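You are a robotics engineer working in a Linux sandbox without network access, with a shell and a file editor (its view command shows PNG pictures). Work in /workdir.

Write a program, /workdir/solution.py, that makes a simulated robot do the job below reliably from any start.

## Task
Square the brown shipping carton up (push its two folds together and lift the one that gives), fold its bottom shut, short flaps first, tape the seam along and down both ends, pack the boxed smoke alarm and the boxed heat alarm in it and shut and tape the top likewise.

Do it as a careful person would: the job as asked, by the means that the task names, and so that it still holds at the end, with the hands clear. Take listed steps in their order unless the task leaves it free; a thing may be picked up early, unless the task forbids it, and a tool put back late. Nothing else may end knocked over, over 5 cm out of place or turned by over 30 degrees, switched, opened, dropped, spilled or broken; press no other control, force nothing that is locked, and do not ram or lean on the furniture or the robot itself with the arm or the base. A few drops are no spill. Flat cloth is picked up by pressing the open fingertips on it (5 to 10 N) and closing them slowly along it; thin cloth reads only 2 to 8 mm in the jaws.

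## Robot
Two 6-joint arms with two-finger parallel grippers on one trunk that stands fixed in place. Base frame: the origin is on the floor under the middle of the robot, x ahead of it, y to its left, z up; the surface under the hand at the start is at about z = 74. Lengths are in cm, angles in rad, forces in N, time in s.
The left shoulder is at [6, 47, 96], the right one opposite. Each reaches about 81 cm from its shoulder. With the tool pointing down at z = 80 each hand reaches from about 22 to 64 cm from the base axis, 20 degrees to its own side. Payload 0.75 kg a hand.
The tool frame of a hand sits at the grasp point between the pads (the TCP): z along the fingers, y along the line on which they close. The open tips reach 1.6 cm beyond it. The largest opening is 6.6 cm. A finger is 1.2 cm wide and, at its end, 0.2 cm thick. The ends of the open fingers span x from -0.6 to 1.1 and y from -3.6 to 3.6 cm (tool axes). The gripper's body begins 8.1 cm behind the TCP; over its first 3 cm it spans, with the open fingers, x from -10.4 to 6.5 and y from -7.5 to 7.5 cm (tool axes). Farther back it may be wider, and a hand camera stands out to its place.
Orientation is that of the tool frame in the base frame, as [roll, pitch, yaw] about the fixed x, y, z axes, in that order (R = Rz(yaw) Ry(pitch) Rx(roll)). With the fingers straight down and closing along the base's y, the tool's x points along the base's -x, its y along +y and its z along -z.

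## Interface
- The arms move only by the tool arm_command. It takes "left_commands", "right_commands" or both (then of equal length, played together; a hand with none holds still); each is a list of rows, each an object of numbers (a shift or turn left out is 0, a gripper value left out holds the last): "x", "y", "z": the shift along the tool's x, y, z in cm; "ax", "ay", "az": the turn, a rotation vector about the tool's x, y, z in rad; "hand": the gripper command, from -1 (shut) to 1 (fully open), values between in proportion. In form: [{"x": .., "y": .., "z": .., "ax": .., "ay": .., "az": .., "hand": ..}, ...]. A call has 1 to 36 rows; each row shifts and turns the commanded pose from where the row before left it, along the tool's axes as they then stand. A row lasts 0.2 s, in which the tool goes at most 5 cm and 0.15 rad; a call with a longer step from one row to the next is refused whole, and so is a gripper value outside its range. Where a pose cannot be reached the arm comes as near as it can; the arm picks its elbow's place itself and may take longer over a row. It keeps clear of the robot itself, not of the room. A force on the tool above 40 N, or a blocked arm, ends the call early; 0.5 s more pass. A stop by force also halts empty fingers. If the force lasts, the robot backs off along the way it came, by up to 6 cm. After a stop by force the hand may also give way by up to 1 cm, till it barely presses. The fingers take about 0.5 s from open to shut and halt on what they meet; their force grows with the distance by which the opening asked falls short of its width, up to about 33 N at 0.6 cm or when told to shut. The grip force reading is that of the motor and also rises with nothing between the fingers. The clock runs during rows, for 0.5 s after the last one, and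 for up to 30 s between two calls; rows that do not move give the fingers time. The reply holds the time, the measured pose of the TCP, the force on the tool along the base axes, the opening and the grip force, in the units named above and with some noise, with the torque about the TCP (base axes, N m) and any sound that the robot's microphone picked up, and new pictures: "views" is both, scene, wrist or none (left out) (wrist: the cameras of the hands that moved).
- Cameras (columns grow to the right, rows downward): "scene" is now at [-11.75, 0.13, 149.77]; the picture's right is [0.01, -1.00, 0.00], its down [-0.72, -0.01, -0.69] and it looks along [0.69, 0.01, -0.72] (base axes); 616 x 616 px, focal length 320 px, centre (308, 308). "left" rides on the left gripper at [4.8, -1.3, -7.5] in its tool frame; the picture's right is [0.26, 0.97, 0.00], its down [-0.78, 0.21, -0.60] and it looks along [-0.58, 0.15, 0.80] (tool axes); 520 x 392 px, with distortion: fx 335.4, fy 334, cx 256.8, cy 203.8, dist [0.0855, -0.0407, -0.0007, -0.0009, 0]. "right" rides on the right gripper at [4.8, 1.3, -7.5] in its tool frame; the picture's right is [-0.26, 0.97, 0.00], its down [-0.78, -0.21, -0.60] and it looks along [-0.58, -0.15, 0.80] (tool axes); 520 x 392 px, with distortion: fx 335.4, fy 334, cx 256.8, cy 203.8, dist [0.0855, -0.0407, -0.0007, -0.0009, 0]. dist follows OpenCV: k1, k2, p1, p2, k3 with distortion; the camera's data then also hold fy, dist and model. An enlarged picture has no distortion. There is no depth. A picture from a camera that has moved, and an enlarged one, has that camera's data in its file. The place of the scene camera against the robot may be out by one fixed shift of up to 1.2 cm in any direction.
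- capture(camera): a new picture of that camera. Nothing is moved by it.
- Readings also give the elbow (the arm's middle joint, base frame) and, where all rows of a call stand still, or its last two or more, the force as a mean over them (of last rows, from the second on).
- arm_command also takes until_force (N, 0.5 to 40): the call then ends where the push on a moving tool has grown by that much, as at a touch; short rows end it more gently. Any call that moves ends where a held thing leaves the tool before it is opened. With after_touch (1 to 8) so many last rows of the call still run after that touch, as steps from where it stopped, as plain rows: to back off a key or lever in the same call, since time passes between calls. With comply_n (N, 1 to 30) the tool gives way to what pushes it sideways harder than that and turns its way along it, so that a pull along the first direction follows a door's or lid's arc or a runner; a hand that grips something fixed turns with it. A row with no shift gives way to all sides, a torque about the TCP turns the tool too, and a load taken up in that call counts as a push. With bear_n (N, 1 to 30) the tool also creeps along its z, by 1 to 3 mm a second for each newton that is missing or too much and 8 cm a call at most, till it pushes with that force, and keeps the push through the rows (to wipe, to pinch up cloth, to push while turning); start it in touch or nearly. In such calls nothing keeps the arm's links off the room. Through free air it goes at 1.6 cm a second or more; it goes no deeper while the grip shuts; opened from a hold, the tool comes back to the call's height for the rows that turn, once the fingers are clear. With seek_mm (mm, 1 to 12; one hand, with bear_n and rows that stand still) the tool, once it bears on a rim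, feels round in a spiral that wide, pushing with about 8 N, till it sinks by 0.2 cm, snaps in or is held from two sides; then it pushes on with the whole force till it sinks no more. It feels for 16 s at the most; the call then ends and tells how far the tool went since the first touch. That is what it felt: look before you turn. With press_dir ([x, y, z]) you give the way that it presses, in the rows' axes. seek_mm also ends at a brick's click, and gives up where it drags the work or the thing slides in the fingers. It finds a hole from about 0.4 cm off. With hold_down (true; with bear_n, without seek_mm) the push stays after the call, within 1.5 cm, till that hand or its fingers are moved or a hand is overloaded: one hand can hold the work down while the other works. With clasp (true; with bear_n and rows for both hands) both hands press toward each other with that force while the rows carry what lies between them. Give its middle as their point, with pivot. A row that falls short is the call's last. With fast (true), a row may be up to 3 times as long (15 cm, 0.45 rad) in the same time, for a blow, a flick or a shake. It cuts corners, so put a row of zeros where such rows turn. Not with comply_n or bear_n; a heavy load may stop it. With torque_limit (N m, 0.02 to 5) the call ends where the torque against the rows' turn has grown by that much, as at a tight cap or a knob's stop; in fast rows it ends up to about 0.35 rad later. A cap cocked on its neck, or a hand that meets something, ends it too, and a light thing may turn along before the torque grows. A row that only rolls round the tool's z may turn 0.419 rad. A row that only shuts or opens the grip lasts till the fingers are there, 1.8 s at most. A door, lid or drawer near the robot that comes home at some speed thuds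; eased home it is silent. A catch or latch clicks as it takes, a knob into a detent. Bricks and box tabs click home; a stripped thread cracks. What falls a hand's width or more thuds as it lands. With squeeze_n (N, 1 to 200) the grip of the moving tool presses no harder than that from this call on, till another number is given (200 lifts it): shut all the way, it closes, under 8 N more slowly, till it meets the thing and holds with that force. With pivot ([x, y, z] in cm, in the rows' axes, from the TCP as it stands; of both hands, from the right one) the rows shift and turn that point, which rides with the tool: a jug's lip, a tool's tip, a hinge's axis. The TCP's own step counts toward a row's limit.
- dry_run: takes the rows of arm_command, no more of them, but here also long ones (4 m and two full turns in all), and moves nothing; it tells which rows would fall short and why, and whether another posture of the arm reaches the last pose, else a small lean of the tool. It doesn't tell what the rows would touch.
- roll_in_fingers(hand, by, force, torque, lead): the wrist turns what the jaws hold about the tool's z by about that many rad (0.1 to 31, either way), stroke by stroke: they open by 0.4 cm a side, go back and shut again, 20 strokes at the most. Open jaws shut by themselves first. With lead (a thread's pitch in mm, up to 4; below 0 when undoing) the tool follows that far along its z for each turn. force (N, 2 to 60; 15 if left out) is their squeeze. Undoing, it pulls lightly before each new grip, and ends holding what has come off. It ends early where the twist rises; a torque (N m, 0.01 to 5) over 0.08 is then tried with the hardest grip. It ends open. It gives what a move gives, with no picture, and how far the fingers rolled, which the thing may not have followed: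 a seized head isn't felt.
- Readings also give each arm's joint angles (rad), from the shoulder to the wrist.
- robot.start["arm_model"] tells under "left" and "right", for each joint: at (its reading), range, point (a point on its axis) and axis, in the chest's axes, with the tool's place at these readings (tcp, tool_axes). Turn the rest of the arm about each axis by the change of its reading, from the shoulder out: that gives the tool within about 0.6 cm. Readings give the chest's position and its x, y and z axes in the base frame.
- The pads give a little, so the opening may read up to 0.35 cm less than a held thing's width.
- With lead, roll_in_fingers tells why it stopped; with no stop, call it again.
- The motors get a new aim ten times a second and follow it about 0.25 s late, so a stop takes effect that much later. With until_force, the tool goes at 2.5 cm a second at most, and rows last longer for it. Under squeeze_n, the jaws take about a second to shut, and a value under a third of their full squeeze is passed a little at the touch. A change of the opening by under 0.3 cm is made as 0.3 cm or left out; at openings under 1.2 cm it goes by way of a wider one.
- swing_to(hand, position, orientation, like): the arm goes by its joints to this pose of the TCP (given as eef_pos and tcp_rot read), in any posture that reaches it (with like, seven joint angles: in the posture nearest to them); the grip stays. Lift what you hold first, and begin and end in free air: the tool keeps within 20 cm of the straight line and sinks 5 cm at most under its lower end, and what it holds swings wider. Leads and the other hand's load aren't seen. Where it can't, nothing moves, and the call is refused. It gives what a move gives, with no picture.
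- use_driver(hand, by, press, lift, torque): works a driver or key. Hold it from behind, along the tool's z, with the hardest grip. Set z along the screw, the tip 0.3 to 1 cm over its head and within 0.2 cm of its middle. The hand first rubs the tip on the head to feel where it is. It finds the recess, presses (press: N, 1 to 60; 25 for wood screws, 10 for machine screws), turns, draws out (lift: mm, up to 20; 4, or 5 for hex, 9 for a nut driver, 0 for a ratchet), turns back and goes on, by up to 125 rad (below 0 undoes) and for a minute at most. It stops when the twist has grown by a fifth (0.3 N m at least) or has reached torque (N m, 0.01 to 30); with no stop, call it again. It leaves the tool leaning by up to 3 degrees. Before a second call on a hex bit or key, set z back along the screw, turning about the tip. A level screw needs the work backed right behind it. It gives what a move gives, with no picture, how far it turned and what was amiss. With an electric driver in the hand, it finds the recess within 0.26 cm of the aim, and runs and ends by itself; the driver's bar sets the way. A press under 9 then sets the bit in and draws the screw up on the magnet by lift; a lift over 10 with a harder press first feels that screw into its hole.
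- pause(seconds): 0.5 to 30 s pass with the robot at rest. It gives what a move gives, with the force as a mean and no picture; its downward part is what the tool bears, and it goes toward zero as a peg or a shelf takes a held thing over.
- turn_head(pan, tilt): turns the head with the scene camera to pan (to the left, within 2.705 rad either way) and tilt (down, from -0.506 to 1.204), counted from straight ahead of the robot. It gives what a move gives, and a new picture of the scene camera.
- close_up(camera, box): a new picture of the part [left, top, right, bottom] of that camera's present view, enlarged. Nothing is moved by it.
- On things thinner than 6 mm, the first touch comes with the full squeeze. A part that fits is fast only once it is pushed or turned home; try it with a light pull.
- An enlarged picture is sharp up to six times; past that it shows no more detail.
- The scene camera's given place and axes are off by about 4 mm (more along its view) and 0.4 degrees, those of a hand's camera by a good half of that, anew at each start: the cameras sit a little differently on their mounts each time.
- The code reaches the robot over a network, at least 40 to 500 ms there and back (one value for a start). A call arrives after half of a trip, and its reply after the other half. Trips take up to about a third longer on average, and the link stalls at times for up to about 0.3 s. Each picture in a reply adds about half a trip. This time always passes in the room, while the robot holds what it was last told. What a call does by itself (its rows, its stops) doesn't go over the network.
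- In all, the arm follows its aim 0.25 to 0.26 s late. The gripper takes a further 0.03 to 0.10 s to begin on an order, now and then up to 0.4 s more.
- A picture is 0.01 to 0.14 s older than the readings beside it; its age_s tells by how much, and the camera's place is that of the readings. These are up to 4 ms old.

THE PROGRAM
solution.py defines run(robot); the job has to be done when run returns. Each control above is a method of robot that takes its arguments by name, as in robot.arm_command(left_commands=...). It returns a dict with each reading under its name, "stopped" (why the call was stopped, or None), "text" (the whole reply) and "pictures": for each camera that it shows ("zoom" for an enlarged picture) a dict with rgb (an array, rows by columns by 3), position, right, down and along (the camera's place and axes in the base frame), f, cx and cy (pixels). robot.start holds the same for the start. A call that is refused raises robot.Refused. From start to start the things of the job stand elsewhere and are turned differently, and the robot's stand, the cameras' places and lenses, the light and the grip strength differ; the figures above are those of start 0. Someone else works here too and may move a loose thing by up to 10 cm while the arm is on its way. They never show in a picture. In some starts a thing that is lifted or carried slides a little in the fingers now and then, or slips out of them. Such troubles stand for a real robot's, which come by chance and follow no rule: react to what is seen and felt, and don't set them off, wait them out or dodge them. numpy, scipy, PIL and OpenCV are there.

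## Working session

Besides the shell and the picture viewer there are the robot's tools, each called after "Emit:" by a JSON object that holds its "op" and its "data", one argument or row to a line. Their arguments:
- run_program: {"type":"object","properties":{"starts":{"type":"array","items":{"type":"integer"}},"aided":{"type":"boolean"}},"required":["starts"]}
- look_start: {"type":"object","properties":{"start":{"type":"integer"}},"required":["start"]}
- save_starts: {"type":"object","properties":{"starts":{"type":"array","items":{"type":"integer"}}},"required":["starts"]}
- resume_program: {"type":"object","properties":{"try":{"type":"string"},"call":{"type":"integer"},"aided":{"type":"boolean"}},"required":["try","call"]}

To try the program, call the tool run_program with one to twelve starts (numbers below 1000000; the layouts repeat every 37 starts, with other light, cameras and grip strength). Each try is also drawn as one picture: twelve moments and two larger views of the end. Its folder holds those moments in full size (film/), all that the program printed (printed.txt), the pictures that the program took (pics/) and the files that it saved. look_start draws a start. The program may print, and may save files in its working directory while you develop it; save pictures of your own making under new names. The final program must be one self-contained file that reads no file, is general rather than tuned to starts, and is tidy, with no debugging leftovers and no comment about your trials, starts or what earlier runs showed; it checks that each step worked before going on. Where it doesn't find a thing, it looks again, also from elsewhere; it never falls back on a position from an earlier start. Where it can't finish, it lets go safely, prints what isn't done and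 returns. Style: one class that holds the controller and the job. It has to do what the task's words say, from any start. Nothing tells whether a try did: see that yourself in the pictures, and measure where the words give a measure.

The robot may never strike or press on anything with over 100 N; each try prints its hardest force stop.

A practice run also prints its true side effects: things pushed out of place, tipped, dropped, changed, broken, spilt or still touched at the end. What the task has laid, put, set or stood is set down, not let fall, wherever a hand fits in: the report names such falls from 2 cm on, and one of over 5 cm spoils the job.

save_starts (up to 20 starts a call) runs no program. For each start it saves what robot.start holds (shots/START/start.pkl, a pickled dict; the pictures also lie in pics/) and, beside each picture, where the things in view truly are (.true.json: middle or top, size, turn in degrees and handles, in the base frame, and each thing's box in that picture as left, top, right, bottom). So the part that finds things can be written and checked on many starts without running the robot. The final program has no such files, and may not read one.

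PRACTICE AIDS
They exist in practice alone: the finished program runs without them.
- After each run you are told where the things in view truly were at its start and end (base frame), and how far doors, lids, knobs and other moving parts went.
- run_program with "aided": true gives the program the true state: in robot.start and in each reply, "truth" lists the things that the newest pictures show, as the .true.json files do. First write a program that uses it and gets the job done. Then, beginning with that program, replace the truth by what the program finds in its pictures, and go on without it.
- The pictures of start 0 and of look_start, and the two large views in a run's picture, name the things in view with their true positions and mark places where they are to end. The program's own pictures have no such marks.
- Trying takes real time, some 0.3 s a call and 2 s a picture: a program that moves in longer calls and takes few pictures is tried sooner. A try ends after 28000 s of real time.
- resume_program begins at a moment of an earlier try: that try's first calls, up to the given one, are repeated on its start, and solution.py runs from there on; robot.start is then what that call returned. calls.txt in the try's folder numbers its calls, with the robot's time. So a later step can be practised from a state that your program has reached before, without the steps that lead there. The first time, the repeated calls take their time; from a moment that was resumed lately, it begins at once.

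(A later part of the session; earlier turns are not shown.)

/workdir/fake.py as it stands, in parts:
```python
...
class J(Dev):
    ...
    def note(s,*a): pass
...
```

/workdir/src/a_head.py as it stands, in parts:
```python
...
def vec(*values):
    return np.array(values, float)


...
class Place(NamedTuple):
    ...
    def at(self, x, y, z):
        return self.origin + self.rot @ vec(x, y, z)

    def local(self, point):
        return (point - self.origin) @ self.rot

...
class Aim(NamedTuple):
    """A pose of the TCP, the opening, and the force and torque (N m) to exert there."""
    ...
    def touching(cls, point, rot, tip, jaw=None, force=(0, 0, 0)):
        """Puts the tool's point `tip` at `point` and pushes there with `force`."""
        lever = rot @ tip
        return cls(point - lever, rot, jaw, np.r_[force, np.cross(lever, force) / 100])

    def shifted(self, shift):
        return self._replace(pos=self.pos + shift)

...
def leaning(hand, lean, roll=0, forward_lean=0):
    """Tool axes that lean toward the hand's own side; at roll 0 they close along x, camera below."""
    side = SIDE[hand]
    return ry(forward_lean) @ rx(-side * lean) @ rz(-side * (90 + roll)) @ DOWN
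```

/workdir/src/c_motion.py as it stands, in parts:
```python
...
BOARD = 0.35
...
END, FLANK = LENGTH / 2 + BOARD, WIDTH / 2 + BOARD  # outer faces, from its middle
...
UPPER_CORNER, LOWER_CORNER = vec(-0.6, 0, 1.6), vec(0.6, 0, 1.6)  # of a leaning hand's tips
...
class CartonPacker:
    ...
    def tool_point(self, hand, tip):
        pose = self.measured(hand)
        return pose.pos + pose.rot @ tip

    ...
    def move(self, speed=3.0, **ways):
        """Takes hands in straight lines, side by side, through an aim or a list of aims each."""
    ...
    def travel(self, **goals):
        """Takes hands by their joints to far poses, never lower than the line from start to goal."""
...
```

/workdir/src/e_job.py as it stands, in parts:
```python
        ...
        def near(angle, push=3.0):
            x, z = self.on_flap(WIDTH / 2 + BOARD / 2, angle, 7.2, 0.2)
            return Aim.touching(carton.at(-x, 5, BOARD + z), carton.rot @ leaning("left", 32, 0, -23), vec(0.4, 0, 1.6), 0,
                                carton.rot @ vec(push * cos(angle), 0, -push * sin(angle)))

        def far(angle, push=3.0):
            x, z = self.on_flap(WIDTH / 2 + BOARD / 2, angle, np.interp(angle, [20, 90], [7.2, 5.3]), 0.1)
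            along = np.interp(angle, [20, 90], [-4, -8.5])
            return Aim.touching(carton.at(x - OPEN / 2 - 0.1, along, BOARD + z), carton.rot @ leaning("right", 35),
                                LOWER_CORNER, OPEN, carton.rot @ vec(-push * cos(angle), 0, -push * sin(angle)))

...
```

```bash
cd /workdir && cat src/e_job.py
```

```text
    # ------------------------------------------------------------------------ the boxes

    @staticmethod
    def on_box(place, grasp, height=0.0, jaw=0.0, weight=BOX_WEIGHT):
        """The aim for a grasp, which is given in the box's frame, with the box that high over the place."""
        return Aim(place.at(*grasp.pos) + height * UP, place.rot @ grasp.rot, jaw, np.r_[weight * UP, 0, 0, 0])

    def plan_parking(self, box, others, slot):
        """The hand, the grasp and the place in the slot with which a box is moved most easily."""
        outline, best = hand_outline(OPEN), None
        for hand, yaw, lean, tilt in product(SIDE, (0, 180), range(-50, 51, 10), (0, -8, 8)):
            grasp = Aim(vec(0, 0, BOX[2] - 1.8), rz(yaw) @ rx(tilt) @ ry(lean) @ DOWN)
            aim = self.on_box(box, grasp)
            taking = joint_margin(hand, [aim, aim.shifted(12 * UP)])
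            if taking < 0.1:
                continue
            points = aim.pos + outline @ aim.rot.T
            room = min([clearance(points, other, BOX) for other in others] + [points[:, 2].min() - TABLE])
            beyond = points[points[:, 2] < TABLE + 28, 0].max() - max(box.origin[0] + 4, 54)
            for place in (Place(slot, 90), Place(slot, -90)):
                margin = min(taking, joint_margin(hand, [self.on_box(place, grasp, h) for h in (0, 7)]))
                cost = (abs(lean) + 4 * abs(tilt) + 4 * max(beyond, 0) + 40 * max(1.5 - room, 0)
                        + 100 * max(0.4 - margin, 0))
                if margin > 0.1 and (best is None or cost < best[0]):
                    best = cost, hand, grasp, place
        if best is None:
            raise Trouble("a box is out of reach")
        return best[1:]

    def take_box(self, name, box, hand, grasp):
        """Grips the box; false if it is no longer there or was missed."""
        aim = self.on_box(box, grasp, 0, OPEN, 0)
        self.travel(**{hand: aim.shifted(9 * UP)})
        self.move(**{hand: aim.shifted(6 * UP)})
        self.settle(hand)
        if self.find_box(name, box).distance(box) < 0.7:
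            self.move(1.0, **{hand: aim})
            self.grip(hand)
            if self.holds_box(hand):
                return True
            self.release(hand)
        self.move(**{hand: aim.shifted(9 * UP)})
        return False

    def holds_box(self, hand):
        return abs(self.opening(hand) - BOX[1] + 0.2) < 0.6

    def set_down(self, hand, place, grasp):
        self.move(1.0, **{hand: self.on_box(place, grasp, 1.0)})
        self.settle(hand)
        self.move(0.5, **{hand: self.on_box(place, grasp, -0.3, weight=0)})
        self.release(hand)
        self.move(2.0, **{hand: self.on_box(place, grasp, 7, OPEN, 0)})

    def park_boxes(self):
        """Stands both boxes on the deck, out of the way of the work on the carton."""
        slots = [vec(-2, 0, DECK), vec(9, 0, DECK)]
        for _ in range(6):
            boxes = {name: self.find_box(name) for name in BOXES}
            waiting = sorted((box.origin[0], name) for name, box in boxes.items() if box.origin[2] < DECK - 1)
            if not waiting:
                return
            name = waiting[0][1]
            box = boxes.pop(name)
            slot = max(slots, key=lambda slot: min(np.linalg.norm(slot - other.origin) for other in boxes.values()))
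            hand, grasp, place = self.plan_parking(box, boxes.values(), slot)
            if self.take_box(name, box, hand, grasp):
                self.move(2.0, **{hand: self.on_box(box, grasp, 12)})
                self.travel(**{hand: self.on_box(place, grasp, 3)})
                if self.holds_box(hand):
                    self.set_down(hand, place, grasp)
            self.go_home(hand)
        raise Trouble("the boxes could not be set aside")

    def pack_box(self, name, along, grasp):
        """Stands a box in the carton, that far along the seam from its middle."""
        for _ in range(4):
            self.carton = self.find_carton("top", shut=False)
            box = self.find_box(name)
            box = Place(box.origin, wrap(box.yaw - 90, 180) + 90)
            if self.take_box(name, box, "right", grasp):
                entry, place = (Place(np.r_[self.carton.at(0, y, 0)[:2], TABLE + 2 * BOARD], self.carton.yaw + 90)
                                for y in (min(0.7 * along, 0), along))
                self.move(2.0, right=self.on_box(box, grasp, 14))
                self.travel(right=self.on_box(entry, grasp, 22.7))
                if self.holds_box("right"):
                    self.move(1.5, right=[self.on_box(entry, grasp, 14), self.on_box(place, grasp, 12)])
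                    self.settle("right")
                    self.note("over", self.tool_point("right", np.zeros(3)))
                    self.set_down("right", place, grasp)
                    self.move(right=self.on_box(entry, grasp, 18, OPEN, 0))
                    self.go_home("right")
                    return
            self.go_home("right")
        raise Trouble(f"the {name} could not be packed")

    def pack(self):
        first, second = sorted(BOXES, key=lambda name: -self.find_box(name).origin[0])
        self.pack_box(first, 5.7, Aim(vec(0, 0, BOX[2] - 1.5), rz(-90) @ leaning("right", 20)))
        self.pack_box(second, -5.7, Aim(vec(1.7, 0, BOX[2] - 1.5), rz(-90) @ leaning("right", 0)))

    # ------------------------------------------------------------------------ squaring up

    def lay_out(self):
        """Slides the flat carton to where both hands get at its folds."""
        self.gun_rest = self.find_gun()
        goal = Place(vec(38, max(-12, self.gun_rest.origin[1] + 37.5), TABLE), 0)
        for _ in range(6):
            flat = self.find_flat()
            if flat.distance(goal) < 2 and abs(flat.yaw) < 5:
                return
            hand = "right" if flat.origin[1] < 0 else "left"
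            drag = 5 * unit(goal.origin - flat.origin + 0.01)

            def pressing(place, height=0.0, force=np.zeros(3)):
                return Aim.touching(place.at(-2, -1, 1.3 + height), place.rot @ leaning(hand, 20),
                                    LOWER_CORNER, OPEN, force)

            self.travel(**{hand: pressing(flat, 14)})
            self.move(**{hand: pressing(flat, 3)})
            if self.find_flat(flat).distance(flat) < 2:
                self.move(0.5, **{hand: pressing(flat, 0.5)})
                self.touch_down(hand)
                level = self.aim[hand].pos[2] - pressing(flat).pos[2]
                self.move(1.2, **{hand: [pressing(flat.toward(goal, share), level, drag - 10 * UP)
                                         for share in np.linspace(0, 1, 5)]})
            self.lift(16, hand)
            self.go_home(hand)
        raise Trouble("the flat carton could not be laid out")

    @staticmethod
    def at_fold(hand, fold, across, height, force=(0, 0, 0), lean=27):
        """Shut fingertips that far from the left fold and over the table."""
        return Aim.touching(fold.at(0, -across, height), fold.rot @ leaning(hand, lean), UPPER_CORNER, 0,
                            fold.rot @ vec(*force))

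    def break_open(self, rise):
        """Pushes the folds together and lifts the right one; the tip meets it `rise` over the table."""
        flat = self.find_flat()
        fold = Place(flat.at(0, FLAT / 2, 0), flat.yaw)
        corner = 1.2 * sin(27)  # the upper corner of a tip that rests on the table

        def both(left, right):
            return {"left": self.at_fold("left", fold, *left), "right": self.at_fold("right", fold, *right)}

        self.travel(**both((-1, 16), (FLAT + 1.5, 16)))
        self.move(2.0, **both((-1, 1.4), (FLAT + 1.5, 1.4)))
        self.settle(*SIDE)
        if self.find_flat(flat).distance(flat) > 0.7:
            return None
        self.touch_down(*SIDE)
        stop = fold.local(self.tool_point("left", UPPER_CORNER))
        level = fold.local(self.tool_point("right", UPPER_CORNER))[2] - corner
        self.move(0.6, right=self.at_fold("right", fold, FLAT + 1.5, level + rise))
        self.settle("right", tolerance=0.08, tries=4)
        folded = FLAT - stop[1]
        self.move(0.6, right=self.at_fold("right", fold, folded, level + rise, (0, 2, 0)))
        self.note("at fold", stop, level, fold.local(self.tool_point("right", UPPER_CORNER)))
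        self.move(**both((-stop[1], stop[2], (0, -10, -6)), (folded - 0.5, level + rise, (0, 18, 0))))
        self.move(0.4, right=self.at_fold("right", fold, folded - 0.6, level + 3.2, (0, 18, 0)))
        self.note("lifted", fold.local(self.tool_point("left", UPPER_CORNER)), fold.local(self.tool_point("right", UPPER_CORNER)))
        fold = Place(fold.at(0, stop[1], 0), fold.yaw)

        def swung(angle, radius, push=0):
            return both((0, stop[2], (0, -push / 2, -5)),
                        (LENGTH + radius * cos(angle), level + BOARD + radius * sin(angle), (0, push, 0),
                         min(45, 20 + 0.7 * angle)))

        self.move_both([swung(20, 17, 8), swung(35, 16.5), swung(50, 16.3)], 1.0)
        self.note("swung", fold.local(self.tool_point("right", UPPER_CORNER)))
        self.move(1.5, right=[self.at_fold("right", fold, LENGTH + r * cos(a), r * sin(a), lean=45)
                              for a, r in ((40, 17.5), (25, 17.5), (12, 18.5), (16, 22))])
        return fold

    @staticmethod
    def astride(fold, angle, press=0.0, back=0.0):
        """The right jaws astride the corner that was the right fold, with the walls at that angle."""
        jaw, lean = 2.8, min(45, 90 - angle / 2)
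        wall, outward = vec(cos(angle), sin(angle)), vec(sin(angle), -cos(angle))
        along, closing = vec(-sin(lean), -cos(lean)), vec(-cos(lean), sin(lean))
        corner = vec(LENGTH, BOARD) + WIDTH * wall
        face = corner + BOARD * outward
        if lean < 90 - angle:
            normal, offset = closing, closing @ face + jaw / 2
        else:
            normal, offset = outward, outward @ (face + closing * jaw / 2)
        tips = np.linalg.solve([vec(0, 1), normal], [corner[1] + BOARD - closing[1] * jaw / 2, offset])
        across, height = tips - back * along - press * wall
        return Aim.touching(fold.at(0, -across, height), fold.rot @ rx(lean) @ DOWN, TIP, jaw)

    def bend_square(self, fold, angle):
        """Swings the walls well past upright, so that they spring back to it."""
        self.travel(right=self.astride(fold, angle, back=9))
        self.move(1.0, right=self.astride(fold, angle))
        self.move(1.5, right=[self.astride(fold, a) for a in np.linspace(angle, 65, 8)[1:]])
        self.move(left=self.at_fold("left", fold, 0, 0.6, (0, 0, -4), 44))
        self.move(1.5, right=[self.astride(fold, a, 0.2) for a in (75, 85, 92)])
        self.move(left=[self.at_fold("left", fold, *point, lean=44) for point in ((-0.3, 1), (-4, 3), (-9, 25))])
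        self.go_home("left")
        self.move(1.5, right=[self.astride(fold, a, 0.4) for a in range(97, 146, 6)])
        self.reply = self.robot.pause(seconds=3)
        self.move(1.5, right=[self.astride(fold, a) for a in range(138, 85, -7)] + [self.astride(fold, 84, back=10)])
        self.go_home("right")

    def square_up(self):
        self.lay_out()
        for rise in (0.93, 0.75, 1.05, 0.85, 0.65):
            fold = self.break_open(rise)
            self.lift(12, "right")
            if fold is not None:
                fold, angle = self.find_tube(fold)
                if angle > 9:
                    self.bend_square(fold, angle)
                    fold, angle = self.find_tube(fold)
                    if abs(angle - 90) > 15:
                        raise Trouble("the carton did not stay square")
                    self.carton = Place(fold.at(0, -LENGTH / 2 - WIDTH / 2 * cos(angle), FLANK), fold.yaw)
                    return
            self.lift(16, "left")
            self.go_home(*SIDE)
            self.lay_out()
        raise Trouble("the carton did not open")

    # ------------------------------------------------------------------------ turning the carton

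    def tumble(self, start, goal, pitches, jaw):
        """Clasps the end walls at `start`, pitches the carton about the seam's line and sets it at `goal`."""
        def clasp(place, pitch, gap=0.0, push=0.0):
            return {hand: Aim.touching(place.at(0, side * (END + gap), 0), place.rot @ ry(pitch) @ leaning(hand, 75, 180),
                                       UPPER_CORNER, jaw, place.rot @ vec(0, -side * push, 0.04 * push))
                    for hand, side in SIDE.items()}

        first, last = pitches
        aloft = Place(np.r_[goal.origin[:2], TABLE + 19.5], goal.yaw)
        self.travel(**clasp(start.raised(16), first, 5))
        self.move(2.0, **clasp(start, first, 3))
        self.settle(*SIDE)
        self.move_both([clasp(start, first), clasp(start, first, 0, 12), clasp(start.raised(3), first, 0, 12)], 1.0)
        self.move_both([clasp(aloft, pitch, 0, 12) for pitch in np.linspace(first, last, 1 + abs(last - first) // 5)], 1.5)
        self.note("aloft")
        self.move_both([clasp(goal.raised(1), last, 0, 12), clasp(goal.raised(-0.3), last, 0, 12)], 1.0)
        self.move_both([clasp(goal, last), clasp(goal, last, 3)], 1.0)
        self.move(**clasp(goal.raised(16), last, 6))
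        self.go_home(*SIDE)

    def stand_up(self):
        """Stands the lying tube on end, its bottom flaps up."""
        self.tumble(self.carton, Place(vec(38, -7, TABLE + TUBE / 2), 0), (-90, 0), OPEN)
        self.carton = Place(vec(38, -7, HINGES["bottom"]), 0)

    def turn_over(self):
        self.carton = self.find_carton("bottom", shut=True)
        self.tumble(self.carton.raised(-8.7), Place(vec(38, -5, TABLE + 9.3), 0), (90, -90), 4.4)
        self.carton = Place(vec(38, -5, HINGES["top"]), 0)

    @staticmethod
    def across_seam(hand, carton, height=0.0, force=(0, 0, 0)):
        """Open fingertips on both long flaps, near that hand's end of the seam."""
        return Aim.touching(carton.at(0, SIDE[hand] * 8.5, 0.6 + height), carton.rot @ leaning(hand, 35),
                            LOWER_CORNER, OPEN, carton.rot @ vec(*force))

    def swivel(self, goal):
        """Slides and turns the carton under both hands, which press on its shut flaps."""
        way = np.sign(goal.yaw - self.carton.yaw)
        self.move_both([{hand: self.across_seam(hand, self.carton.toward(goal, share), 0, (-3 * way * side, 0, -6))
                         for hand, side in SIDE.items()} for share in np.linspace(0, 1, 12)], 1.5)
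        self.move(**{hand: self.across_seam(hand, goal, 0, (0, 0, -6)) for hand in SIDE})
        self.carton = goal

    # ------------------------------------------------------------------------ folding

    @staticmethod
    def on_flap(hinge, angle, radius, off=0.0):
        """Distance from the carton's middle and height of a point on a flap's outer face."""
        off += BOARD / 2
        return hinge - radius * sin(angle) + off * cos(angle), radius * cos(angle) + off * sin(angle)

    def fold_short_flaps(self, limit):
        """Folds both and leaves the right jaws wedged between them, which keeps both down."""
        carton, lane = self.carton, 4.5

        def wedge(along, height, lean=20, force=(0, 0, 0)):
            return Aim.touching(carton.at(lane, along, height), carton.rot @ rx(lean) @ DOWN, vec(0, -3.4, 1.6),
                                OPEN, carton.rot @ vec(*force))

        def pair(angle, off=0.0):
            push = 0 if off else np.interp(angle, [0, 15], [0, 3])
            left = self.on_flap(LENGTH / 2 + BOARD / 2, min(angle, 97), np.interp(angle, [0, 90], [6.3, 4.8]),
                                off + 0.7 * cos(angle) ** 2)
            right = self.on_flap(LENGTH / 2 + BOARD / 2, angle, 6.5, off + 0.1)
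            return {"left": Aim.touching(carton.at(lane, *left), carton.rot @ leaning("left", 45), vec(0.4, 0, 1.6), 0,
                                         carton.rot @ vec(0, -push * cos(angle), -push * sin(angle))),
                    "right": wedge(-right[0], right[1], np.interp(angle, [0, 100], [42, 20]),
                                   (0, push * cos(angle), -push * sin(angle)))}

        self.travel(**{hand: aim.shifted(8 * UP) for hand, aim in pair(0, 4).items()})
        self.move(**pair(0, 4))
        self.settle(*SIDE)
        self.move_both([pair(angle) for angle in np.linspace(0, limit, 16)], 1.5)
        self.note("short")
        depth = FLAP * cos(limit)
        self.move(1.0, right=[wedge(-4.2, depth, force=(0, 0, -3)), wedge(-3.1, depth - 0.6, force=(0, 0, -3)),
                              wedge(-1.9, -2.7, force=(0, 0, -5))])
        self.note("wedge")
        self.move(left=[Aim.touching(carton.at(*point), carton.rot @ leaning("left", 45), TIP)
                        for point in ((lane, 11, 4), (lane, 16, 9))])
        return [wedge(-2.6, 0), wedge(-7, 10)]

    def fold_long_flaps(self, withdrawal):
        carton = self.carton

        def near(angle, push=3.0):
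            x, z = self.on_flap(WIDTH / 2 + BOARD / 2, angle, 7.2, 0.2)
            return Aim.touching(carton.at(-x, 5, BOARD + z), carton.rot @ leaning("left", 32, 0, -23), vec(0.4, 0, 1.6), 0,
                                carton.rot @ vec(push * cos(angle), 0, -push * sin(angle)))

        def far(angle, push=3.0):
            x, z = self.on_flap(WIDTH / 2 + BOARD / 2, angle, np.interp(angle, [20, 90], [7.2, 5.3]), 0.1)
            along = np.interp(angle, [20, 90], [-4, -8.5])
            return Aim.touching(carton.at(x - OPEN / 2 - 0.1, along, BOARD + z), carton.rot @ leaning("right", 35),
                                LOWER_CORNER, OPEN, carton.rot @ vec(-push * cos(angle), 0, -push * sin(angle)))

        self.move(left=[near(-20, 0).shifted(carton.rot @ vec(0, 11, 5)), near(-20, 0)])
        self.move(1.5, left=[near(angle) for angle in range(0, 78, 7)])
        self.note("near")
        self.move(1.5, right=withdrawal)
        self.move(1.5, left=[near(84), near(90, 9)])
        self.note("near shut")
        self.travel(right=far(-20, 0).shifted(7 * UP))
        self.move(2.0, right=far(-20, 0))
        self.move(1.5, right=[far(angle) for angle in range(0, 85, 7)] + [self.across_seam("right", carton, 0, (0, 0, -10))])
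        self.note("far shut")
        self.lift(6, "left")
        self.move(1.5, left=[self.across_seam("left", carton, 6), self.across_seam("left", carton),
                             self.across_seam("left", carton, 0, (0, 0, -6))])

    def fold_shut(self, end):
        self.carton = self.find_carton(end, shut=False)
        self.fold_long_flaps(self.fold_short_flaps(103 if end == "bottom" else 96))
        self.carton = self.find_carton(end, shut=True)

    # ------------------------------------------------------------------------ taping

    def gun_aim(self, height=0.0, jaw=0.0, weight=GUN_WEIGHT):
        """The right hand on the handle of the gun, which is that high over its resting place."""
        point = self.gun_rest.at(0, 0, GUN_LEVEL - TABLE + height)
        return Aim.touching(point, self.gun_rest.rot @ GUN_TAKEN, -GUN_TAKEN.T @ GUN_GRIP, jaw, weight * UP)

    def take_gun(self):
        for _ in range(4):
            self.gun_rest = self.find_gun()
            hover, grasp = (self.gun_aim(h, 5.5, 0) for h in (7, 0))
            self.travel(right=hover.shifted(14 * UP))
            self.move(right=hover)
            self.settle("right")
            if self.find_gun(self.gun_rest).distance(self.gun_rest) < 1:
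                self.move(1.0, right=grasp)
                self.settle("right")
                self.grip("right")
                if self.holds_gun():
                    self.move(1.0, right=self.gun_aim(6))
                    self.move(right=self.gun_aim(30))
                    return
                self.release("right", 5.5)
            self.move(right=hover.shifted(14 * UP))
            self.go_home("right")
        raise Trouble("the tape gun could not be picked up")

    def holds_gun(self):
        return 1.6 < self.opening("right") < 2.9

    def return_gun(self):
        self.travel(right=self.gun_aim(30))
        self.move(right=self.gun_aim(3))
        self.settle("right")
        self.move(0.5, right=self.gun_aim(-0.2, weight=0))
        self.release("right", 5.5)
        self.move(2.0, right=self.aim["right"].shifted(20 * UP))
        self.go_home("right")

    def rolling(self, along, height, tilt, force=(0, 0)):
        """The gun upright, tilted forward by `tilt`, its roller at that point of the seam's plane."""
        gun = self.carton.rot @ rx(-tilt) @ np.array([[0, 0, -1], [0, -1, 0], [-1, 0, 0]])
        push = self.carton.rot @ vec(0, *force)
        give = GUN_GIVE * (push @ gun[:, 1]) * gun[:, 1]
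        aim = Aim.touching(self.carton.at(0, along, height) + give, gun @ GUN_CARRIED, self.roller, 0, push)
        weight = np.r_[GUN_WEIGHT * UP, np.cross(-gun @ GUN_GRIP, GUN_WEIGHT * UP) / 100]
        return aim._replace(wrench=aim.wrench + weight)

    def roll(self, *legs, speed=0.8):
        """Rolls through the legs; returns how far the roller ends from the last one (along, height)."""
        self.move(speed, right=[self.rolling(*leg) for leg in legs])
        if not self.holds_gun():
            raise Trouble("the tape gun slipped out of the hand")
        aim = self.aim["right"]
        miss = (self.tool_point("right", self.roller) - aim.pos - aim.rot @ self.roller) @ self.carton.rot
        self.note("roll", legs[-1], miss)
        return miss[1:]

    def hold_from_side(self):
        def aim(x, y, z, push=0):
            return Aim.touching(self.carton.at(x, y, z), self.carton.rot @ rz(120) @ leaning("right", 40),
                                LOWER_CORNER, 0, -push * UP)

        self.lift(3, "left")
        self.move(left=self.aim["left"].shifted(self.carton.rot @ vec(0, 8, 6)))
        self.travel(left=aim(7, 9, 9))
        self.move(1.5, left=[aim(6, 4, 3), aim(6, 4, 0.6), aim(6, 4, 0.6, 12)])

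    def lay_tape(self):
        """Up the first end wall, along the seam and down the other wall, where the blade cuts."""
        self.roller = GUN_CARRIED.T @ (GUN_ROLLER - GUN_GRIP)
        wall, top, tail = END + 1.05, 1.6, -5.5
        start = self.rolling(-wall - 3, 3, 0)
        self.travel(right=start.shifted(vec(-3, -10, 0)))
        self.move(2.0, right=[start, self.rolling(-wall - 2, tail, -5)])
        self.settle("right")
        near = -wall + self.roll((-wall, tail, -5), (-wall, tail, -5, (8, 0)))[0]
        near += self.roll((near, tail, -5, (8, 0)), (near, -1.5, -5, (8, 0)))[0]
        for height in np.arange(0, top + 2, 0.5):
            if self.roll((near, height, -5, (8, 0)))[0] > 1:
                break
        near += wall
        top += self.roll((near - wall + 3, height, -5), (near - wall + 3, top, -5, (0, -8)))[1]
        top += self.roll((near - 3, top, -5, (1, -8)))[1]
        self.hold_from_side()
        top += self.roll((near + 5, top, 17, (1, -8)), (near + 9, top, 35, (1, -8)))[1]
        top += self.roll((near + END - 1.5, top, 50, (1, -8)))[1]
        for along in near + np.arange(END - 0.5, END + 3, 0.5):
            if self.roll((along, top, 55, (0, -8)))[1] < -0.5:
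                break
        far = along + 0.3
        far += self.roll((far, top - 1.5, 58, (-4, -3)), (far, top - 2.5, 60, (-8, 0)))[0]
        far += self.roll((far, top - 7, 60, (-8, 0)))[0]
        self.roll((far, top - 7, 28, (-5, 0)))
        self.roll((far, top - 7, 28), (far + 3, top - 7, 30), (far + 3, 6, 30), speed=1.5)

    def tape(self, end):
        """Expects both hands pressing on the shut flaps."""
        self.swivel(Place(vec(37, -11, HINGES[end]), 52))
        self.move(left=self.across_seam("left", self.carton, 0, (0, 0, -12)))
        self.lift(7, "right")
        self.go_home("right")
        self.carton = self.find_carton(end, shut=True)
        self.take_gun()
        self.checkpoint("gun " + end)
        self.lay_tape()
        self.lift(14, "left")
        self.go_home("left")
        self.move(right=self.rolling(0, 8, 30))
        self.return_gun()

    def turn_back(self):
        self.carton = self.find_carton("bottom", shut=True)
        self.travel(**{hand: self.across_seam(hand, self.carton, 8) for hand in SIDE})
        self.move(1.5, **{hand: self.across_seam(hand, self.carton) for hand in SIDE})
        self.swivel(Place(vec(38, -6, HINGES["bottom"]), 0))
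        self.lift(12, *SIDE)
        self.go_home(*SIDE)

    # ------------------------------------------------------------------------ the job

    def get_ready(self):
        for hand in SIDE:
            self.anchor(hand)
        self.go_home(*SIDE)
        self.reply = self.robot.turn_head(pan=0.0, tilt=1.1)
        self.calibrate()

    def steps(self):
        return [("getting ready", self.get_ready),
                ("setting the boxes aside", self.park_boxes),
                ("squaring the carton up", self.square_up),
                ("standing the carton bottom up", self.stand_up),
                ("folding the bottom shut", lambda: self.fold_shut("bottom")),
                ("taping the bottom", lambda: self.tape("bottom")),
                ("turning the carton back", self.turn_back),
                ("turning the carton over", self.turn_over),
                ("packing the alarms", self.pack),
                ("folding the top shut", lambda: self.fold_shut("top")),
                ("taping the top", lambda: self.tape("top"))]
```

```bash
cd /workdir && cat src/z_dev.py build.py grid.py
```

```text
# ============================================================================ DEV
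import sys, base64, json, pickle, time, traceback
np.set_printoptions(precision=2, suppress=True, linewidth=170)
STATE, FIRST, LAST, TRUTH, NOTES = None, 0, 99, True, True
#CONFIG


class Counting:
    def __init__(self, robot, n):
        self._r, self.n, self.start, self.Refused, self.heard = robot, n, robot.start, robot.Refused, []

    def __getattr__(self, name):
        def call(**kw):
            self.n += 1
            r = getattr(self._r, name)(**kw)
            for l in r['text'].split('\n'):
                if l.startswith('heard'): self.heard.append(l[7:])
                elif name not in ('dry_run', 'capture', 'close_up') and not l.startswith(('hardest', 'stops so', 'time', 'left_', 'right_', 'chest', 'head', 'left joints', 'right joints', 'truth')) and l.strip():
                    print('  TEXT', self.n, l[:260])
            return r
        return call


class Dev(CartonPacker):
    def snap(self, tag, centre=None, half=26):
        r = self.robot.capture(camera='scene'); cam = r['pictures']['scene']
        self.T = {t['name'].replace('brown shipping carton ', ''): t for t in r.get('truth') or []}
        if centre is not None:
            d = np.asarray(centre, float) - cam['position']; z = d @ cam['along']; k = half * cam['f'] / z
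            u, v = (np.clip(308 + cam['f'] * (d @ cam[a]) / z, k, 616 - k) for a in ('right', 'down'))
            cam = self.robot.close_up(camera='scene', box=[int(x) for x in (u - k, v - k, u + k, v + k)])['pictures']['zoom']
        name = 'g%03d_%s' % (self.robot.n, tag.replace(' ', '_'))
        cv2.imwrite(name + '.png', cam['rgb'][:, :, ::-1])
        json.dump({k: (v.tolist() if hasattr(v, 'tolist') else v) for k, v in cam.items() if k != 'rgb'} | {'truth': r.get('truth'), 'read': {k: v for k, v in self.reply.items() if k.startswith(('left', 'right'))}}, open(name + '.json', 'w'))
        return self.T

    def note(self, tag, *a):
        s = ''
        if NOTES is True or (NOTES and any(tag.startswith(n) for n in NOTES)):
            if tag not in ('roll', 'td') or NOTES is not True:
                T = self.snap(tag, self.carton.origin if self.carton else (38, -10, 80)); g = lambda n, k='now': T.get(n, {}).get(k)
                try: c = true_carton(T, self.carton); c = f"{c.origin.round(1)} {c.yaw:.0f}"
                except Exception: c = ''
                s = f"| {c} wall {g('left wall')} B{[g(n + ' bottom flap') for n in ('left', 'right', 'front', 'back')]} T{[g(n + ' top flap') for n in ('left', 'right', 'front', 'back')]}".replace('None', '-').replace('.0,', ',').replace('.0]', ']')
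        print(self.robot.n, tag, *a, ' '.join(self.robot.heard), s); self.robot.heard.clear()

    def checkpoint(self, tag):
        st = {k: v for k, v in self.__dict__.items() if k not in ('robot', 'reply', 'T')}
        plain = lambda v: ({'_t': type(v).__name__, 'v': tuple(v)} if isinstance(v, (Aim, Place)) else {k: plain(x) for k, x in v.items()} if isinstance(v, dict) else v)
        open('cp_%03d_%s.b64' % (self.robot.n, tag.replace(' ', '_')), 'wb').write(base64.b64encode(pickle.dumps((self.robot.n, plain(st)))))
        print('==', self.robot.n, 't=%.0f' % self.reply['time'], tag)


class Truth(Dev):
    def calibrate(self): pass

    def find_box(self, name, guess=None):
        t = self.snap('box', None if guess is None else guess.origin, 14)['boxed ' + name]
        return Place(vec(*t['centre'][:2], t['foot_top_z'][0]), t['yaw'])

    def find_gun(self, guess=None):
        t = self.snap('gun', None if guess is None else guess.origin, 22).get('red tape gun')
        return Place(vec(*t['centre'][:2], TABLE), t['yaw']) if t else guess

    def find_flat(self, guess=None):
        t = self.snap('flat', (38, -12, 74), 36)['inside']
        p = Place(vec(*t['top'][:2], TABLE), t['yaw'] + 90)
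        return Place(p.at(5.7, -8.5, 0), p.yaw)

    def find_tube(self, guess):
        T = self.snap('tube', guess.at(0, -16, 8), 30); t = T['inside']
        a = T['left wall']['now'] if 'left wall' in T else 180 - T['back wall']['now']
        p = Place(vec(*t['top'][:2], TABLE), t['yaw'] + 90)
        p = Place(p.at(5.7, 12, 0), p.yaw); print('   tube', p, a)
        return p, a

    def find_carton(self, end, shut):
        p = true_carton(self.snap(end + ('_shut' if shut else '_open'), self.carton.origin, 26), self.carton)
        p = Place(np.r_[p.origin[:2], HINGES[end]], p.yaw); print('   carton', p.origin, round(p.yaw, 1))
        return p


def true_carton(T, guess):
    yaws = [np.degrees(np.arctan2(t['axis'][1], t['axis'][0])) for n, t in T.items() if 'flap' in n and n[0] in 'fb']
    yaws = yaws or [np.degrees(np.arctan2(t['axis'][1], t['axis'][0])) + 90 for n, t in T.items() if 'flap' in n]
    yaw = guess.yaw + np.mean([wrap(y + 90 - guess.yaw, 180) for y in yaws])
    walls = {n: np.array(T[n]['centre']) for n in ('left wall', 'right wall', 'back wall', 'brown shipping carton') if n in T}
    for a, b in (('left wall', 'right wall'), ('back wall', 'brown shipping carton')):
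        if a in walls and b in walls: return Place((walls[a] + walls[b]) / 2, yaw)
    cs = []
    for n, w in walls.items():
        d = rz(yaw) @ (vec(0, 12.17, 0) if n[0] in 'lr' else vec(8.67, 0, 0))
        cs.append(min((w + d, w - d), key=lambda c: np.linalg.norm((c - guess.origin)[:2])))
    return Place(np.mean(cs, axis=0), yaw)


def run(robot):
    n, st = pickle.loads(base64.b64decode(STATE)) if STATE else (0, {})
    job = (Truth if TRUTH else Dev)(Counting(robot, n))
    rich = lambda v: ({'Aim': Aim, 'Place': Place}[v['_t']](*v['v']) if '_t' in v else {k: rich(x) for k, x in v.items()}) if isinstance(v, dict) else v
    job.__dict__.update(rich(st))
    try:
        if 'custom' in globals(): return custom(job)
        for i, (name, step) in enumerate(job.steps()):
            if FIRST <= i <= LAST:
                job.checkpoint('%d %s' % (i, name)); step()
        job.checkpoint('%d end' % (LAST + 1)); job.note('end')
    except Exception:
        print('FAILED', repr(sys.exc_info()[1])[:200], [f'{f.name}:{f.lineno}' for f in traceback.extract_tb(sys.exc_info()[2])][2:]); job.note('failed')
import sys,glob,re
# build.py final | build.py [first last] [cp=run:call] [truth=0] [notes=a,b] [x=file]
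parts=''.join(open(f).read() for f in sorted(glob.glob('src/[a-f]_*.py')))
a=sys.argv[1:]
if a==['final']:
    parts=re.sub(r'\n *self\.(note|checkpoint)\(.*','',parts)
    open('solution.py','w').write(parts.rstrip()+'\n'); sys.exit()
o=dict(x.split('=') for x in a if '=' in x); n=[int(x) for x in a if '=' not in x]
cfg=''
if n: cfg+='FIRST,LAST=%d,%d\n'%tuple(n)
if 'cp' in o:
    r,c=o['cp'].split(':'); f=glob.glob('runs/%s*/cp_%03d_*'%(r,int(c)))[0]; print(f); cfg+='STATE=%r\n'%open(f).read()
if 'truth' in o: cfg+='TRUTH=%s\n'%o['truth']
if 'notes' in o: cfg+='NOTES=%r\n'%[x for x in o['notes'].split(',') if x]
open('solution.py','w').write(parts+open('src/z_dev.py').read().replace('#CONFIG',cfg)+(open(o['x']).read() if 'x' in o else ''))
import sys,cv2,numpy as np,glob,os
# grid.py run cols size names...
run=sorted(glob.glob('runs/*'))[-1] if sys.argv[1]=='-' else glob.glob('runs/'+sys.argv[1]+'*')[0]
cols=int(sys.argv[2]); S=int(sys.argv[3]); ims=[]
for n in sys.argv[4:]:
    for f in sorted(glob.glob(f'{run}/{n}.png')):
        im=cv2.imread(f); k=S/max(im.shape[:2]); im=cv2.resize(im,None,fx=k,fy=k,interpolation=cv2.INTER_AREA)
        im=(255*(im/255.)**0.75).astype(np.uint8)
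        cv2.putText(im,os.path.basename(f)[:-4],(5,18),0,0.6,(0,255,255),2); ims.append(im)
H=max(i.shape[0] for i in ims)
ims=[cv2.copyMakeBorder(i,0,H-i.shape[0],0,S-i.shape[1],0) for i in ims]
while len(ims)%cols: ims.append(ims[0]*0)
cv2.imwrite('m.png',np.vstack([np.hstack(ims[i:i+cols]) for i in range(0,len(ims),cols)]))
print(run,len(ims))
```

```bash
cd /workdir && ls runs | tail -5 && ls runs/058*/ && cat runs/058*/printed.txt | cut -c1-250 && cat e16.py
```

```text
054_start15
055_start15
056_start15
057_start15
058_start15
calls.txt
cp_113_4_folding_the_bottom_shut.b64
cp_143_5_taping_the_bottom.b64
film
film.png
g115_bottom_open.json
g115_bottom_open.png
g122_short.json
g122_short.png
g125_wedge.json
g125_wedge.png
g130_near.json
g130_near.png
g134_near_shut.json
g134_near_shut.png
g139_far_shut.json
g139_far_shut.png
g143_bottom_shut.json
g143_bottom_shut.png
g145_failed.json
g145_failed.png
pics
printed.txt
solution.py
== 113 t=216 4 folding the bottom shut
   carton [38.05 -6.95 94.85] 1.1
122 short  | [38.  -6.6 88.9] 2 wall 87.7 B[102.3, 106.8, -1.5, -1.5] T[0, -0, 0.8, 0.2]
125 wedge  | [38.  -6.5 88.9] 2 wall 87.7 B[103.4, 104.7, -1.5, -1.5] T[0, -0, 0.8, 0.3]
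130 near  | [43.  -7.7 88.8] -10 wall 92.2 B[99.6, 97.9, 3.7, 4.6] T[0, -0, -2.8, 10.1]
134 near shut  | [44.2 -9.  88.9] -16 wall 88.1 B[59.7, 60.1, 1.2, 1.2] T[0, -0, -2.9, 3.2]
139 far shut  | [ 42.8 -12.5  88.9] -26 wall 87.7 B[59.4, 99, -1, -1.4] T[0, -0, -1.3, 1]
   carton [ 43.4  -13.45  94.85] -30.7
== 143 t=264 5 taping the bottom
FAILED Trouble('the left hand cannot reach [46. -4. 97.]') ['tape:838', 'swivel:663', 'move_both:327', 'move:324', 'play:280', 'command_for:265']
145 failed  | [ 43.4 -13.4  88.9] -31 wall 88.8 B[59.4, 100.6, 1.2, -1.3] T[0, -0, -1, 0.9]
SIDE={'left':1,'right':-1}
def top(c,K,h,pos,t=48,rho=0,w=6.6,y=0,F=None,at=None):
    s=SIDE[h]; R=K@Ry(rho)@Rx(-s*t)@Rz(s*90)@DOWN
    a=np.array([-0.4,0,1.6]) if at is None else np.array(at,float)
    p=c+K@np.array(pos,float)-R@[a[0],-s*y*(w/2+a[1]),a[2]]
    if F is not None: p,R=load(h,p,R,np.array(F,float))
    return p,R,w/3.3-1
def run(robot):
    b=Bot(robot); S={}
    def rep(k,upd=False,c=(36,-8,95),half=24):
        b.look('g%s'%k,c,half); T=b.truth; g=lambda n,k='now':T.get(n,{}).get(k)
        print(k,g('brown shipping carton','centre'),g('brown shipping carton','yaw'),g('left wall'),'B',[g(n+' bottom flap') for n in('left','right','front','back')],'T',[g(n+' top flap') for n in('front','back')])
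        if upd:
            l,r,f,k=tube(b); S['c']=np.r_[(l+r)[:2]/2,94.85]; S['K']=Rz(np.degrees(np.arctan2(*(l-r)[1::-1]))-90)
    P=lambda h,pos,*a,**k:top(S['c'],S['K'],h,pos,*a,**k)
    X=3.3
    def W(s,z,lam):
        R=S['K']@Rx(lam)@DOWN
        return S['c']+S['K']@[X,s,z]-R@[0,-3.4,1.6],R,1
    def arc(al,r,n):
        a=np.radians(al); return 12.17-r*np.sin(a)+n*np.cos(a),r*np.cos(a)+n*np.sin(a)
    def short(al,off=0):
        s,z=arc(min(al,99),4.8+np.interp(al,[0,90],[1.5,0]),0.2+off+0.7*np.cos(np.radians(al))**2); s2,z2=arc(al,6.5,0.3+off)
        return dict(left=P('left',[X,s,z],np.interp(al,[50,97],[48,55]),w=0),right=W(-s2,z2,np.interp(al,[0,105],[42,20])))
    def lon(h,f,be,r,s0,t=48,rho=0,w=0,F=None):
        a=np.radians(be)
        return P(h,[f*(8.67-r*np.sin(a)+.3*np.cos(a)),SIDE[h]*s0,.35+r*np.cos(a)+.3*np.sin(a)],t,rho,w,f,F)
    b.go(**{h:(b.cmd[h][0]+[0,s*3,10],None) for h,s in SIDE.items()}); rep('00',1)
    ws=[short(0,4)]+[short(x) for x in range(0,106,7)]
    for h in SIDE: enter(b,h,[w[h] for w in ws])
    both(b,[short(0,3)]+[short(x) for x in range(0,106,7)],speed=1.5); rep('0',1)
    b.go(right=[W(-4.5,-2,20),W(-3.3,-2.7,20),W(-1.9,-2.7,20)],speed=1); rep('1'); b.pic('h1','right')
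    b.go(left=[P('left',[X,11,3],55,0,0),P('left',[X,16,8],50,0,0),P('left',[-11,16,11],40,-25,0),lon('left',-1,-15,7.4,4,40,-25)]); rep('2',1)
    b.go(left=[lon('left',-1,be,7.4,4,40,-25) for be in range(0,36,7)],speed=1.5); rep('3')
    b.go(left=[lon('left',-1,be,7.4,4,40,-25) for be in range(42,64,7)],speed=1.5); rep('4')
    b.go(right=[W(-3,0,20),W(-7,9,20)],speed=1.5); rep('5')
    b.go(left=[lon('left',-1,be,7.4,4,40,-25) for be in (70,77,84,91)]+[lon('left',-1,91,7.4,4,40,-25,F=(0,0,-10))],speed=1.5); rep('6',1)
    ws=[P('right',[6,-12,14],45,15,0),lon('right',1,-25,12,0,45,15),lon('right',1,-25,7.3,0,45,15)]
    enter(b,'right',ws); b.go(right=ws[1:])
    b.go(right=[lon('right',1,be,7.3,0,45,15) for be in range(-14,92,7)],speed=1.5); rep('7')
    print(tube(b))
```

```bash
cd /workdir && python3 grid.py 058 2 620 g125_wedge g130_near
```

```text
runs/058_start15 2
```

View /workdir/m.png

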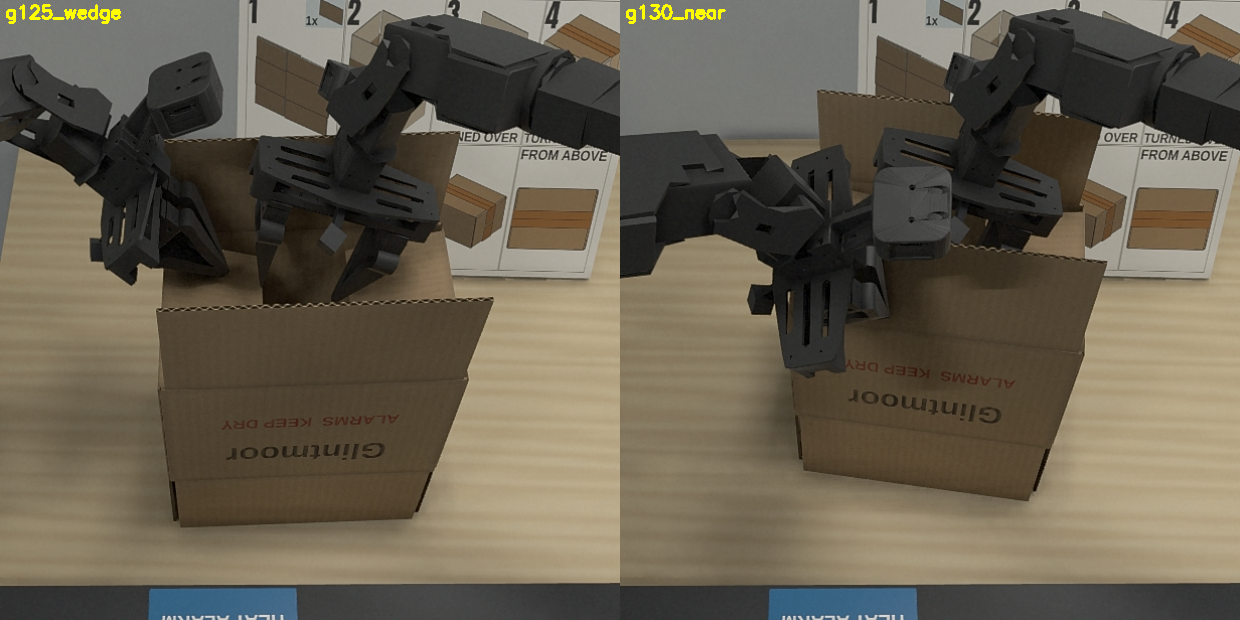

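```bash
cd /workdir && python3 - <<'E'
s=open('src/e_job.py').read()
a=s.index("        def near(angle, push=3.0):"); b=s.index("        def far(angle, push=3.0):")
s=s[:a]+'''        def near(inward, height, force=(0, 0, 0)):
            """Shut fingers that overhang the flap's rim, so that they also press the carton onto the table."""
            return Aim.touching(carton.at(inward - FLANK, 4, BOARD + height), carton.rot @ leaning("left", 35, 0, 8),
                                LOWER_CORNER, 0, carton.rot @ vec(*force))

'''+s[b:]
a=s.index("        self.move(left=[near(-20, 0).shifted"); b=s.index("        self.travel(right=far(-20, 0)")
s=s[:a]+'''        self.move(left=[near(-3, 12).shifted(carton.rot @ vec(0, 11, 0)), near(-3, 9), near(-1.6, 7.8)])
        self.note("near0", carton.local(self.tool_point("left", LOWER_CORNER)))
        self.move(0.7, left=near(1.0, 6.1, (2, 0, -3)))
        self.note("near1", carton.local(self.tool_point("left", LOWER_CORNER)))
        self.move(0.7, left=near(3.6, 4.2, (2, 0, -5)))
        self.note("near2", carton.local(self.tool_point("left", LOWER_CORNER)))
        self.move(0.7, left=near(4.9, 1.5, (1, 0, -7)))
        self.note("near3", carton.local(self.tool_point("left", LOWER_CORNER)))
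        self.move(1.5, right=withdrawal)
        self.move(0.7, left=near(5.2, 0.25, (0, 0, -10)))
        self.note("near shut", carton.local(self.tool_point("left", LOWER_CORNER)))
'''+s[b:]
open('src/e_job.py','w').write(s)
E
python3 fake.py 15 | tail -20; python3 build.py 4 4 cp=057:113
```

```text
start 15 runs/057_start15/cp_113_4_folding_the_bottom_shut.b64Traceback (most recent call last):
  File "/workdir/fake.py", line 71, in <module>
    if FIRST<=i<=LAST: job.checkpoint(name); step()
                                             ~~~~^^
  File "<string>", line 873, in <lambda>
  File "<string>", line 737, in fold_shut
  File "<string>", line 694, in fold_short_flaps
  File "<string>", line 689, in pair
AttributeError: 'NoneType' object has no attribute 'at'
```

Emit:
{"op": "resume_program", "data": {
  "try": "057_start15",
  "call": 113,
  "aided": true
}}

```text
start 15: the program ran to its end; ended at 272 s after 40 calls; force stops 0; side effects: shipper back bottom is still touched; shipper front bottom is still touched; sh smoke is still touched; sh heat is still touched; picture: runs/059_start15/film.png
truly, at the start (base frame, cm): brown shipping carton middle [42.2, -13.6, 74.2], turned -95.0 degrees; boxed smoke alarm middle [35.0, 18.5, 79.2], turned -89.0 degrees; brown shipping carton inside top [36.5, -13.0, 82.8], turned -95.0 degrees; boxed heat alarm middle [52.0, 17.8, 79.2], turned -13.0 degrees; brown shipping carton left bottom flap middle [32.3, -9.1, 74.9], turned to 0.0 degrees (shut 90.0, open 0.0); brown shipping carton front bottom flap middle [31.6, -12.5, 74.2], turned to 0.0 degrees (shut 90.0, open 0.0); brown shipping carton left wall middle [42.5, -10.1, 74.9], turned to 2.0 degrees (shut 90.0, open 0.0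); brown shipping carton back bottom flap middle [30.0, -29.5, 75.2], turned to 0.0 degrees (shut 90.0, open 0.0); brown shipping carton back wall middle [40.6, -30.5, 75.2], turned to 178.0 degrees (shut 90.0, open 0.0); brown shipping carton left top flap middle [52.7, -11.0, 74.9], turned to 0.0 degrees (shut 90.0, open 0.0); brown shipping carton front top flap middle [52.8, -14.6, 74.2], turned to 0.0 degrees (shut 90.0, open 0.0); brown shipping carton back top flap middle [51.2, -31.5, 75.2], turned to 0.0 degrees (shut 90.0, open 0.0)
truly, at the end (base frame, cm): brown shipping carton middle [26.7, -5.7, 88.8], turned -102.0 degrees; boxed smoke alarm middle [-1.3, 0.2, 88.5], turned -90.0 degrees; brown shipping carton inside top [35.1, -7.5, 94.6], turned -102.0 degrees; boxed heat alarm middle [9.7, 0.8, 88.5], turned 90.0 degrees; brown shipping carton left bottom flap middle [36.7, 0.2, 94.8], turned to 90.0 degrees (shut 90.0, open 0.0); brown shipping carton right bottom flap middle [33.6, -15.2, 94.8], turned to 90.0 degrees (shut 90.0, open 0.0); brown shipping carton left wall middle [37.6, 4.4, 88.9], turned to 89.7 degrees (shut 90.0, open 0.0); brown shipping carton back bottom flap middle [42.7, -9.1, 99.4], turned to 13.0 degrees (shut 90.0, open 0.0); brown shipping carton right wall middle [32.7, -19.4, 88.9], turned to 89.7 degrees (shut 90.0, open 0.0); brown shipping carton front bottom flap middle [30.9, -6.6, 95.1], turned to 90.3 degrees (shut 90.0, open 0.0); brown shipping carton back wall middle [43.7, -9.3, 88.9], turned to 90.3 degrees (shut 90.0, open 0.0); brown shipping carton left top flap middle [37.7, 4.4, 78.6], turned to 0.0 degrees (shut 90.0, open 0.0); brown shipping carton right top flap middle [32.7, -19.4, 78.6], turned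 to -0.0 degrees (shut 90.0, open 0.0); brown shipping carton back top flap middle [43.9, -9.3, 78.3], turned to -3.6 degrees (shut 90.0, open 0.0); brown shipping carton front top flap middle [27.2, -5.8, 78.2], turned to 6.8 degrees (shut 90.0, open 0.0); carton leaflet middle [72.9, -21.8, 87.3], turned -92.0 degrees
truly, parts that move: brown shipping carton left bottom flap turns from 90 (shut) to 0 (open) degrees: 0 at the start, 0 to 102.7 on the way, 90 at the end; brown shipping carton front bottom flap turns from 90 (shut) to 0 (open) degrees: 0 at the start, -1.4 to 90.3 on the way, 90.3 at the end; brown shipping carton left wall turns from 90 (shut) to 0 (open) degrees: 2 at the start, 2 to 89.7 on the way, 89.7 at the end; brown shipping carton back bottom flap turns from 90 (shut) to 0 (open) degrees: 0 at the start, -1.7 to 30.2 on the way, 13 at the end; brown shipping carton back wall turns from 90 (shut) to 0 (open) degrees: 178 at the start, 90.3 to 178 on the way, 90.3 at the end; brown shipping carton left top flap turns from 90 (shut) to 0 (open) degrees: 0 at the start, 0 to 0 on the way, 0 at the end; brown shipping carton front top flap turns from 90 (shut) to 0 (open) degrees: 0 at the start, -1.5 to 10.6 on the way, 6.8 at the end; brown shipping carton back top flap turns from 90 (shut) to 0 (open) degrees: 0 at the start, -8.6 to 2.8 on the way, -3.6 at the end
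== 113 t=216 4 folding the bottom shut
   carton [38.05 -6.95 94.85] 1.1
122 short  | [38.  -6.5 88.9] 2 wall 87.8 B[101.6, 107.3, -1.4, -1.5] T[0, -0, 1.3, 0.2]
125 wedge  | [38.  -6.5 88.9] 2 wall 87.7 B[102.6, 105.1, -1.4, -1.7] T[0, -0, 1.2, 0.3]
129 near0 [-10.31   3.99   8.26]  | [38.  -6.5 88.9] 2 wall 87.7 B[100, 104.6, -1.4, -1.7] T[0, -0, 1.1, 0.4]
132 near1 [-7.23  3.88  7.78]  | [38.  -6.5 88.9] 2 wall 88.0 B[100, 104.5, 18.1, -1.5] T[0, -0, 0.7, 0.8]
135 near2 [-5.49  3.72  4.78]  | [38.2 -6.5 88.9] 2 wall 88.0 B[99.9, 104.4, 40.3, -1.5] T[0, -0, 0.3, 1.3]
138 near3 [-4.37  3.6   1.79]  | [38.2 -6.5 88.9] 2 wall 88.0 B[99.9, 104.4, 77.1, -1.5] T[0, -0, 0.1, 1.4]
142 near shut [-4.01  3.62  0.74]  | [38.3 -6.6 88.9] 1 wall 87.7 B[90, 90, 90.3, -1.5] T[0, -0, -1.5, 2.8]
147 far shut  | [36.2 -7.6 88.8] -5 wall 88.0 B[90, 90, 90.3, 30.2] T[0, -0, 10.5, -8.6]
   carton [35.2  -7.5  94.85] -11.5
== 151 t=270 5 end
153 end  | [35.2 -7.5 88.9] -12 wall 89.7 B[90, 90, 90.3, 13] T[0, -0, 6.7, -3.6]
```

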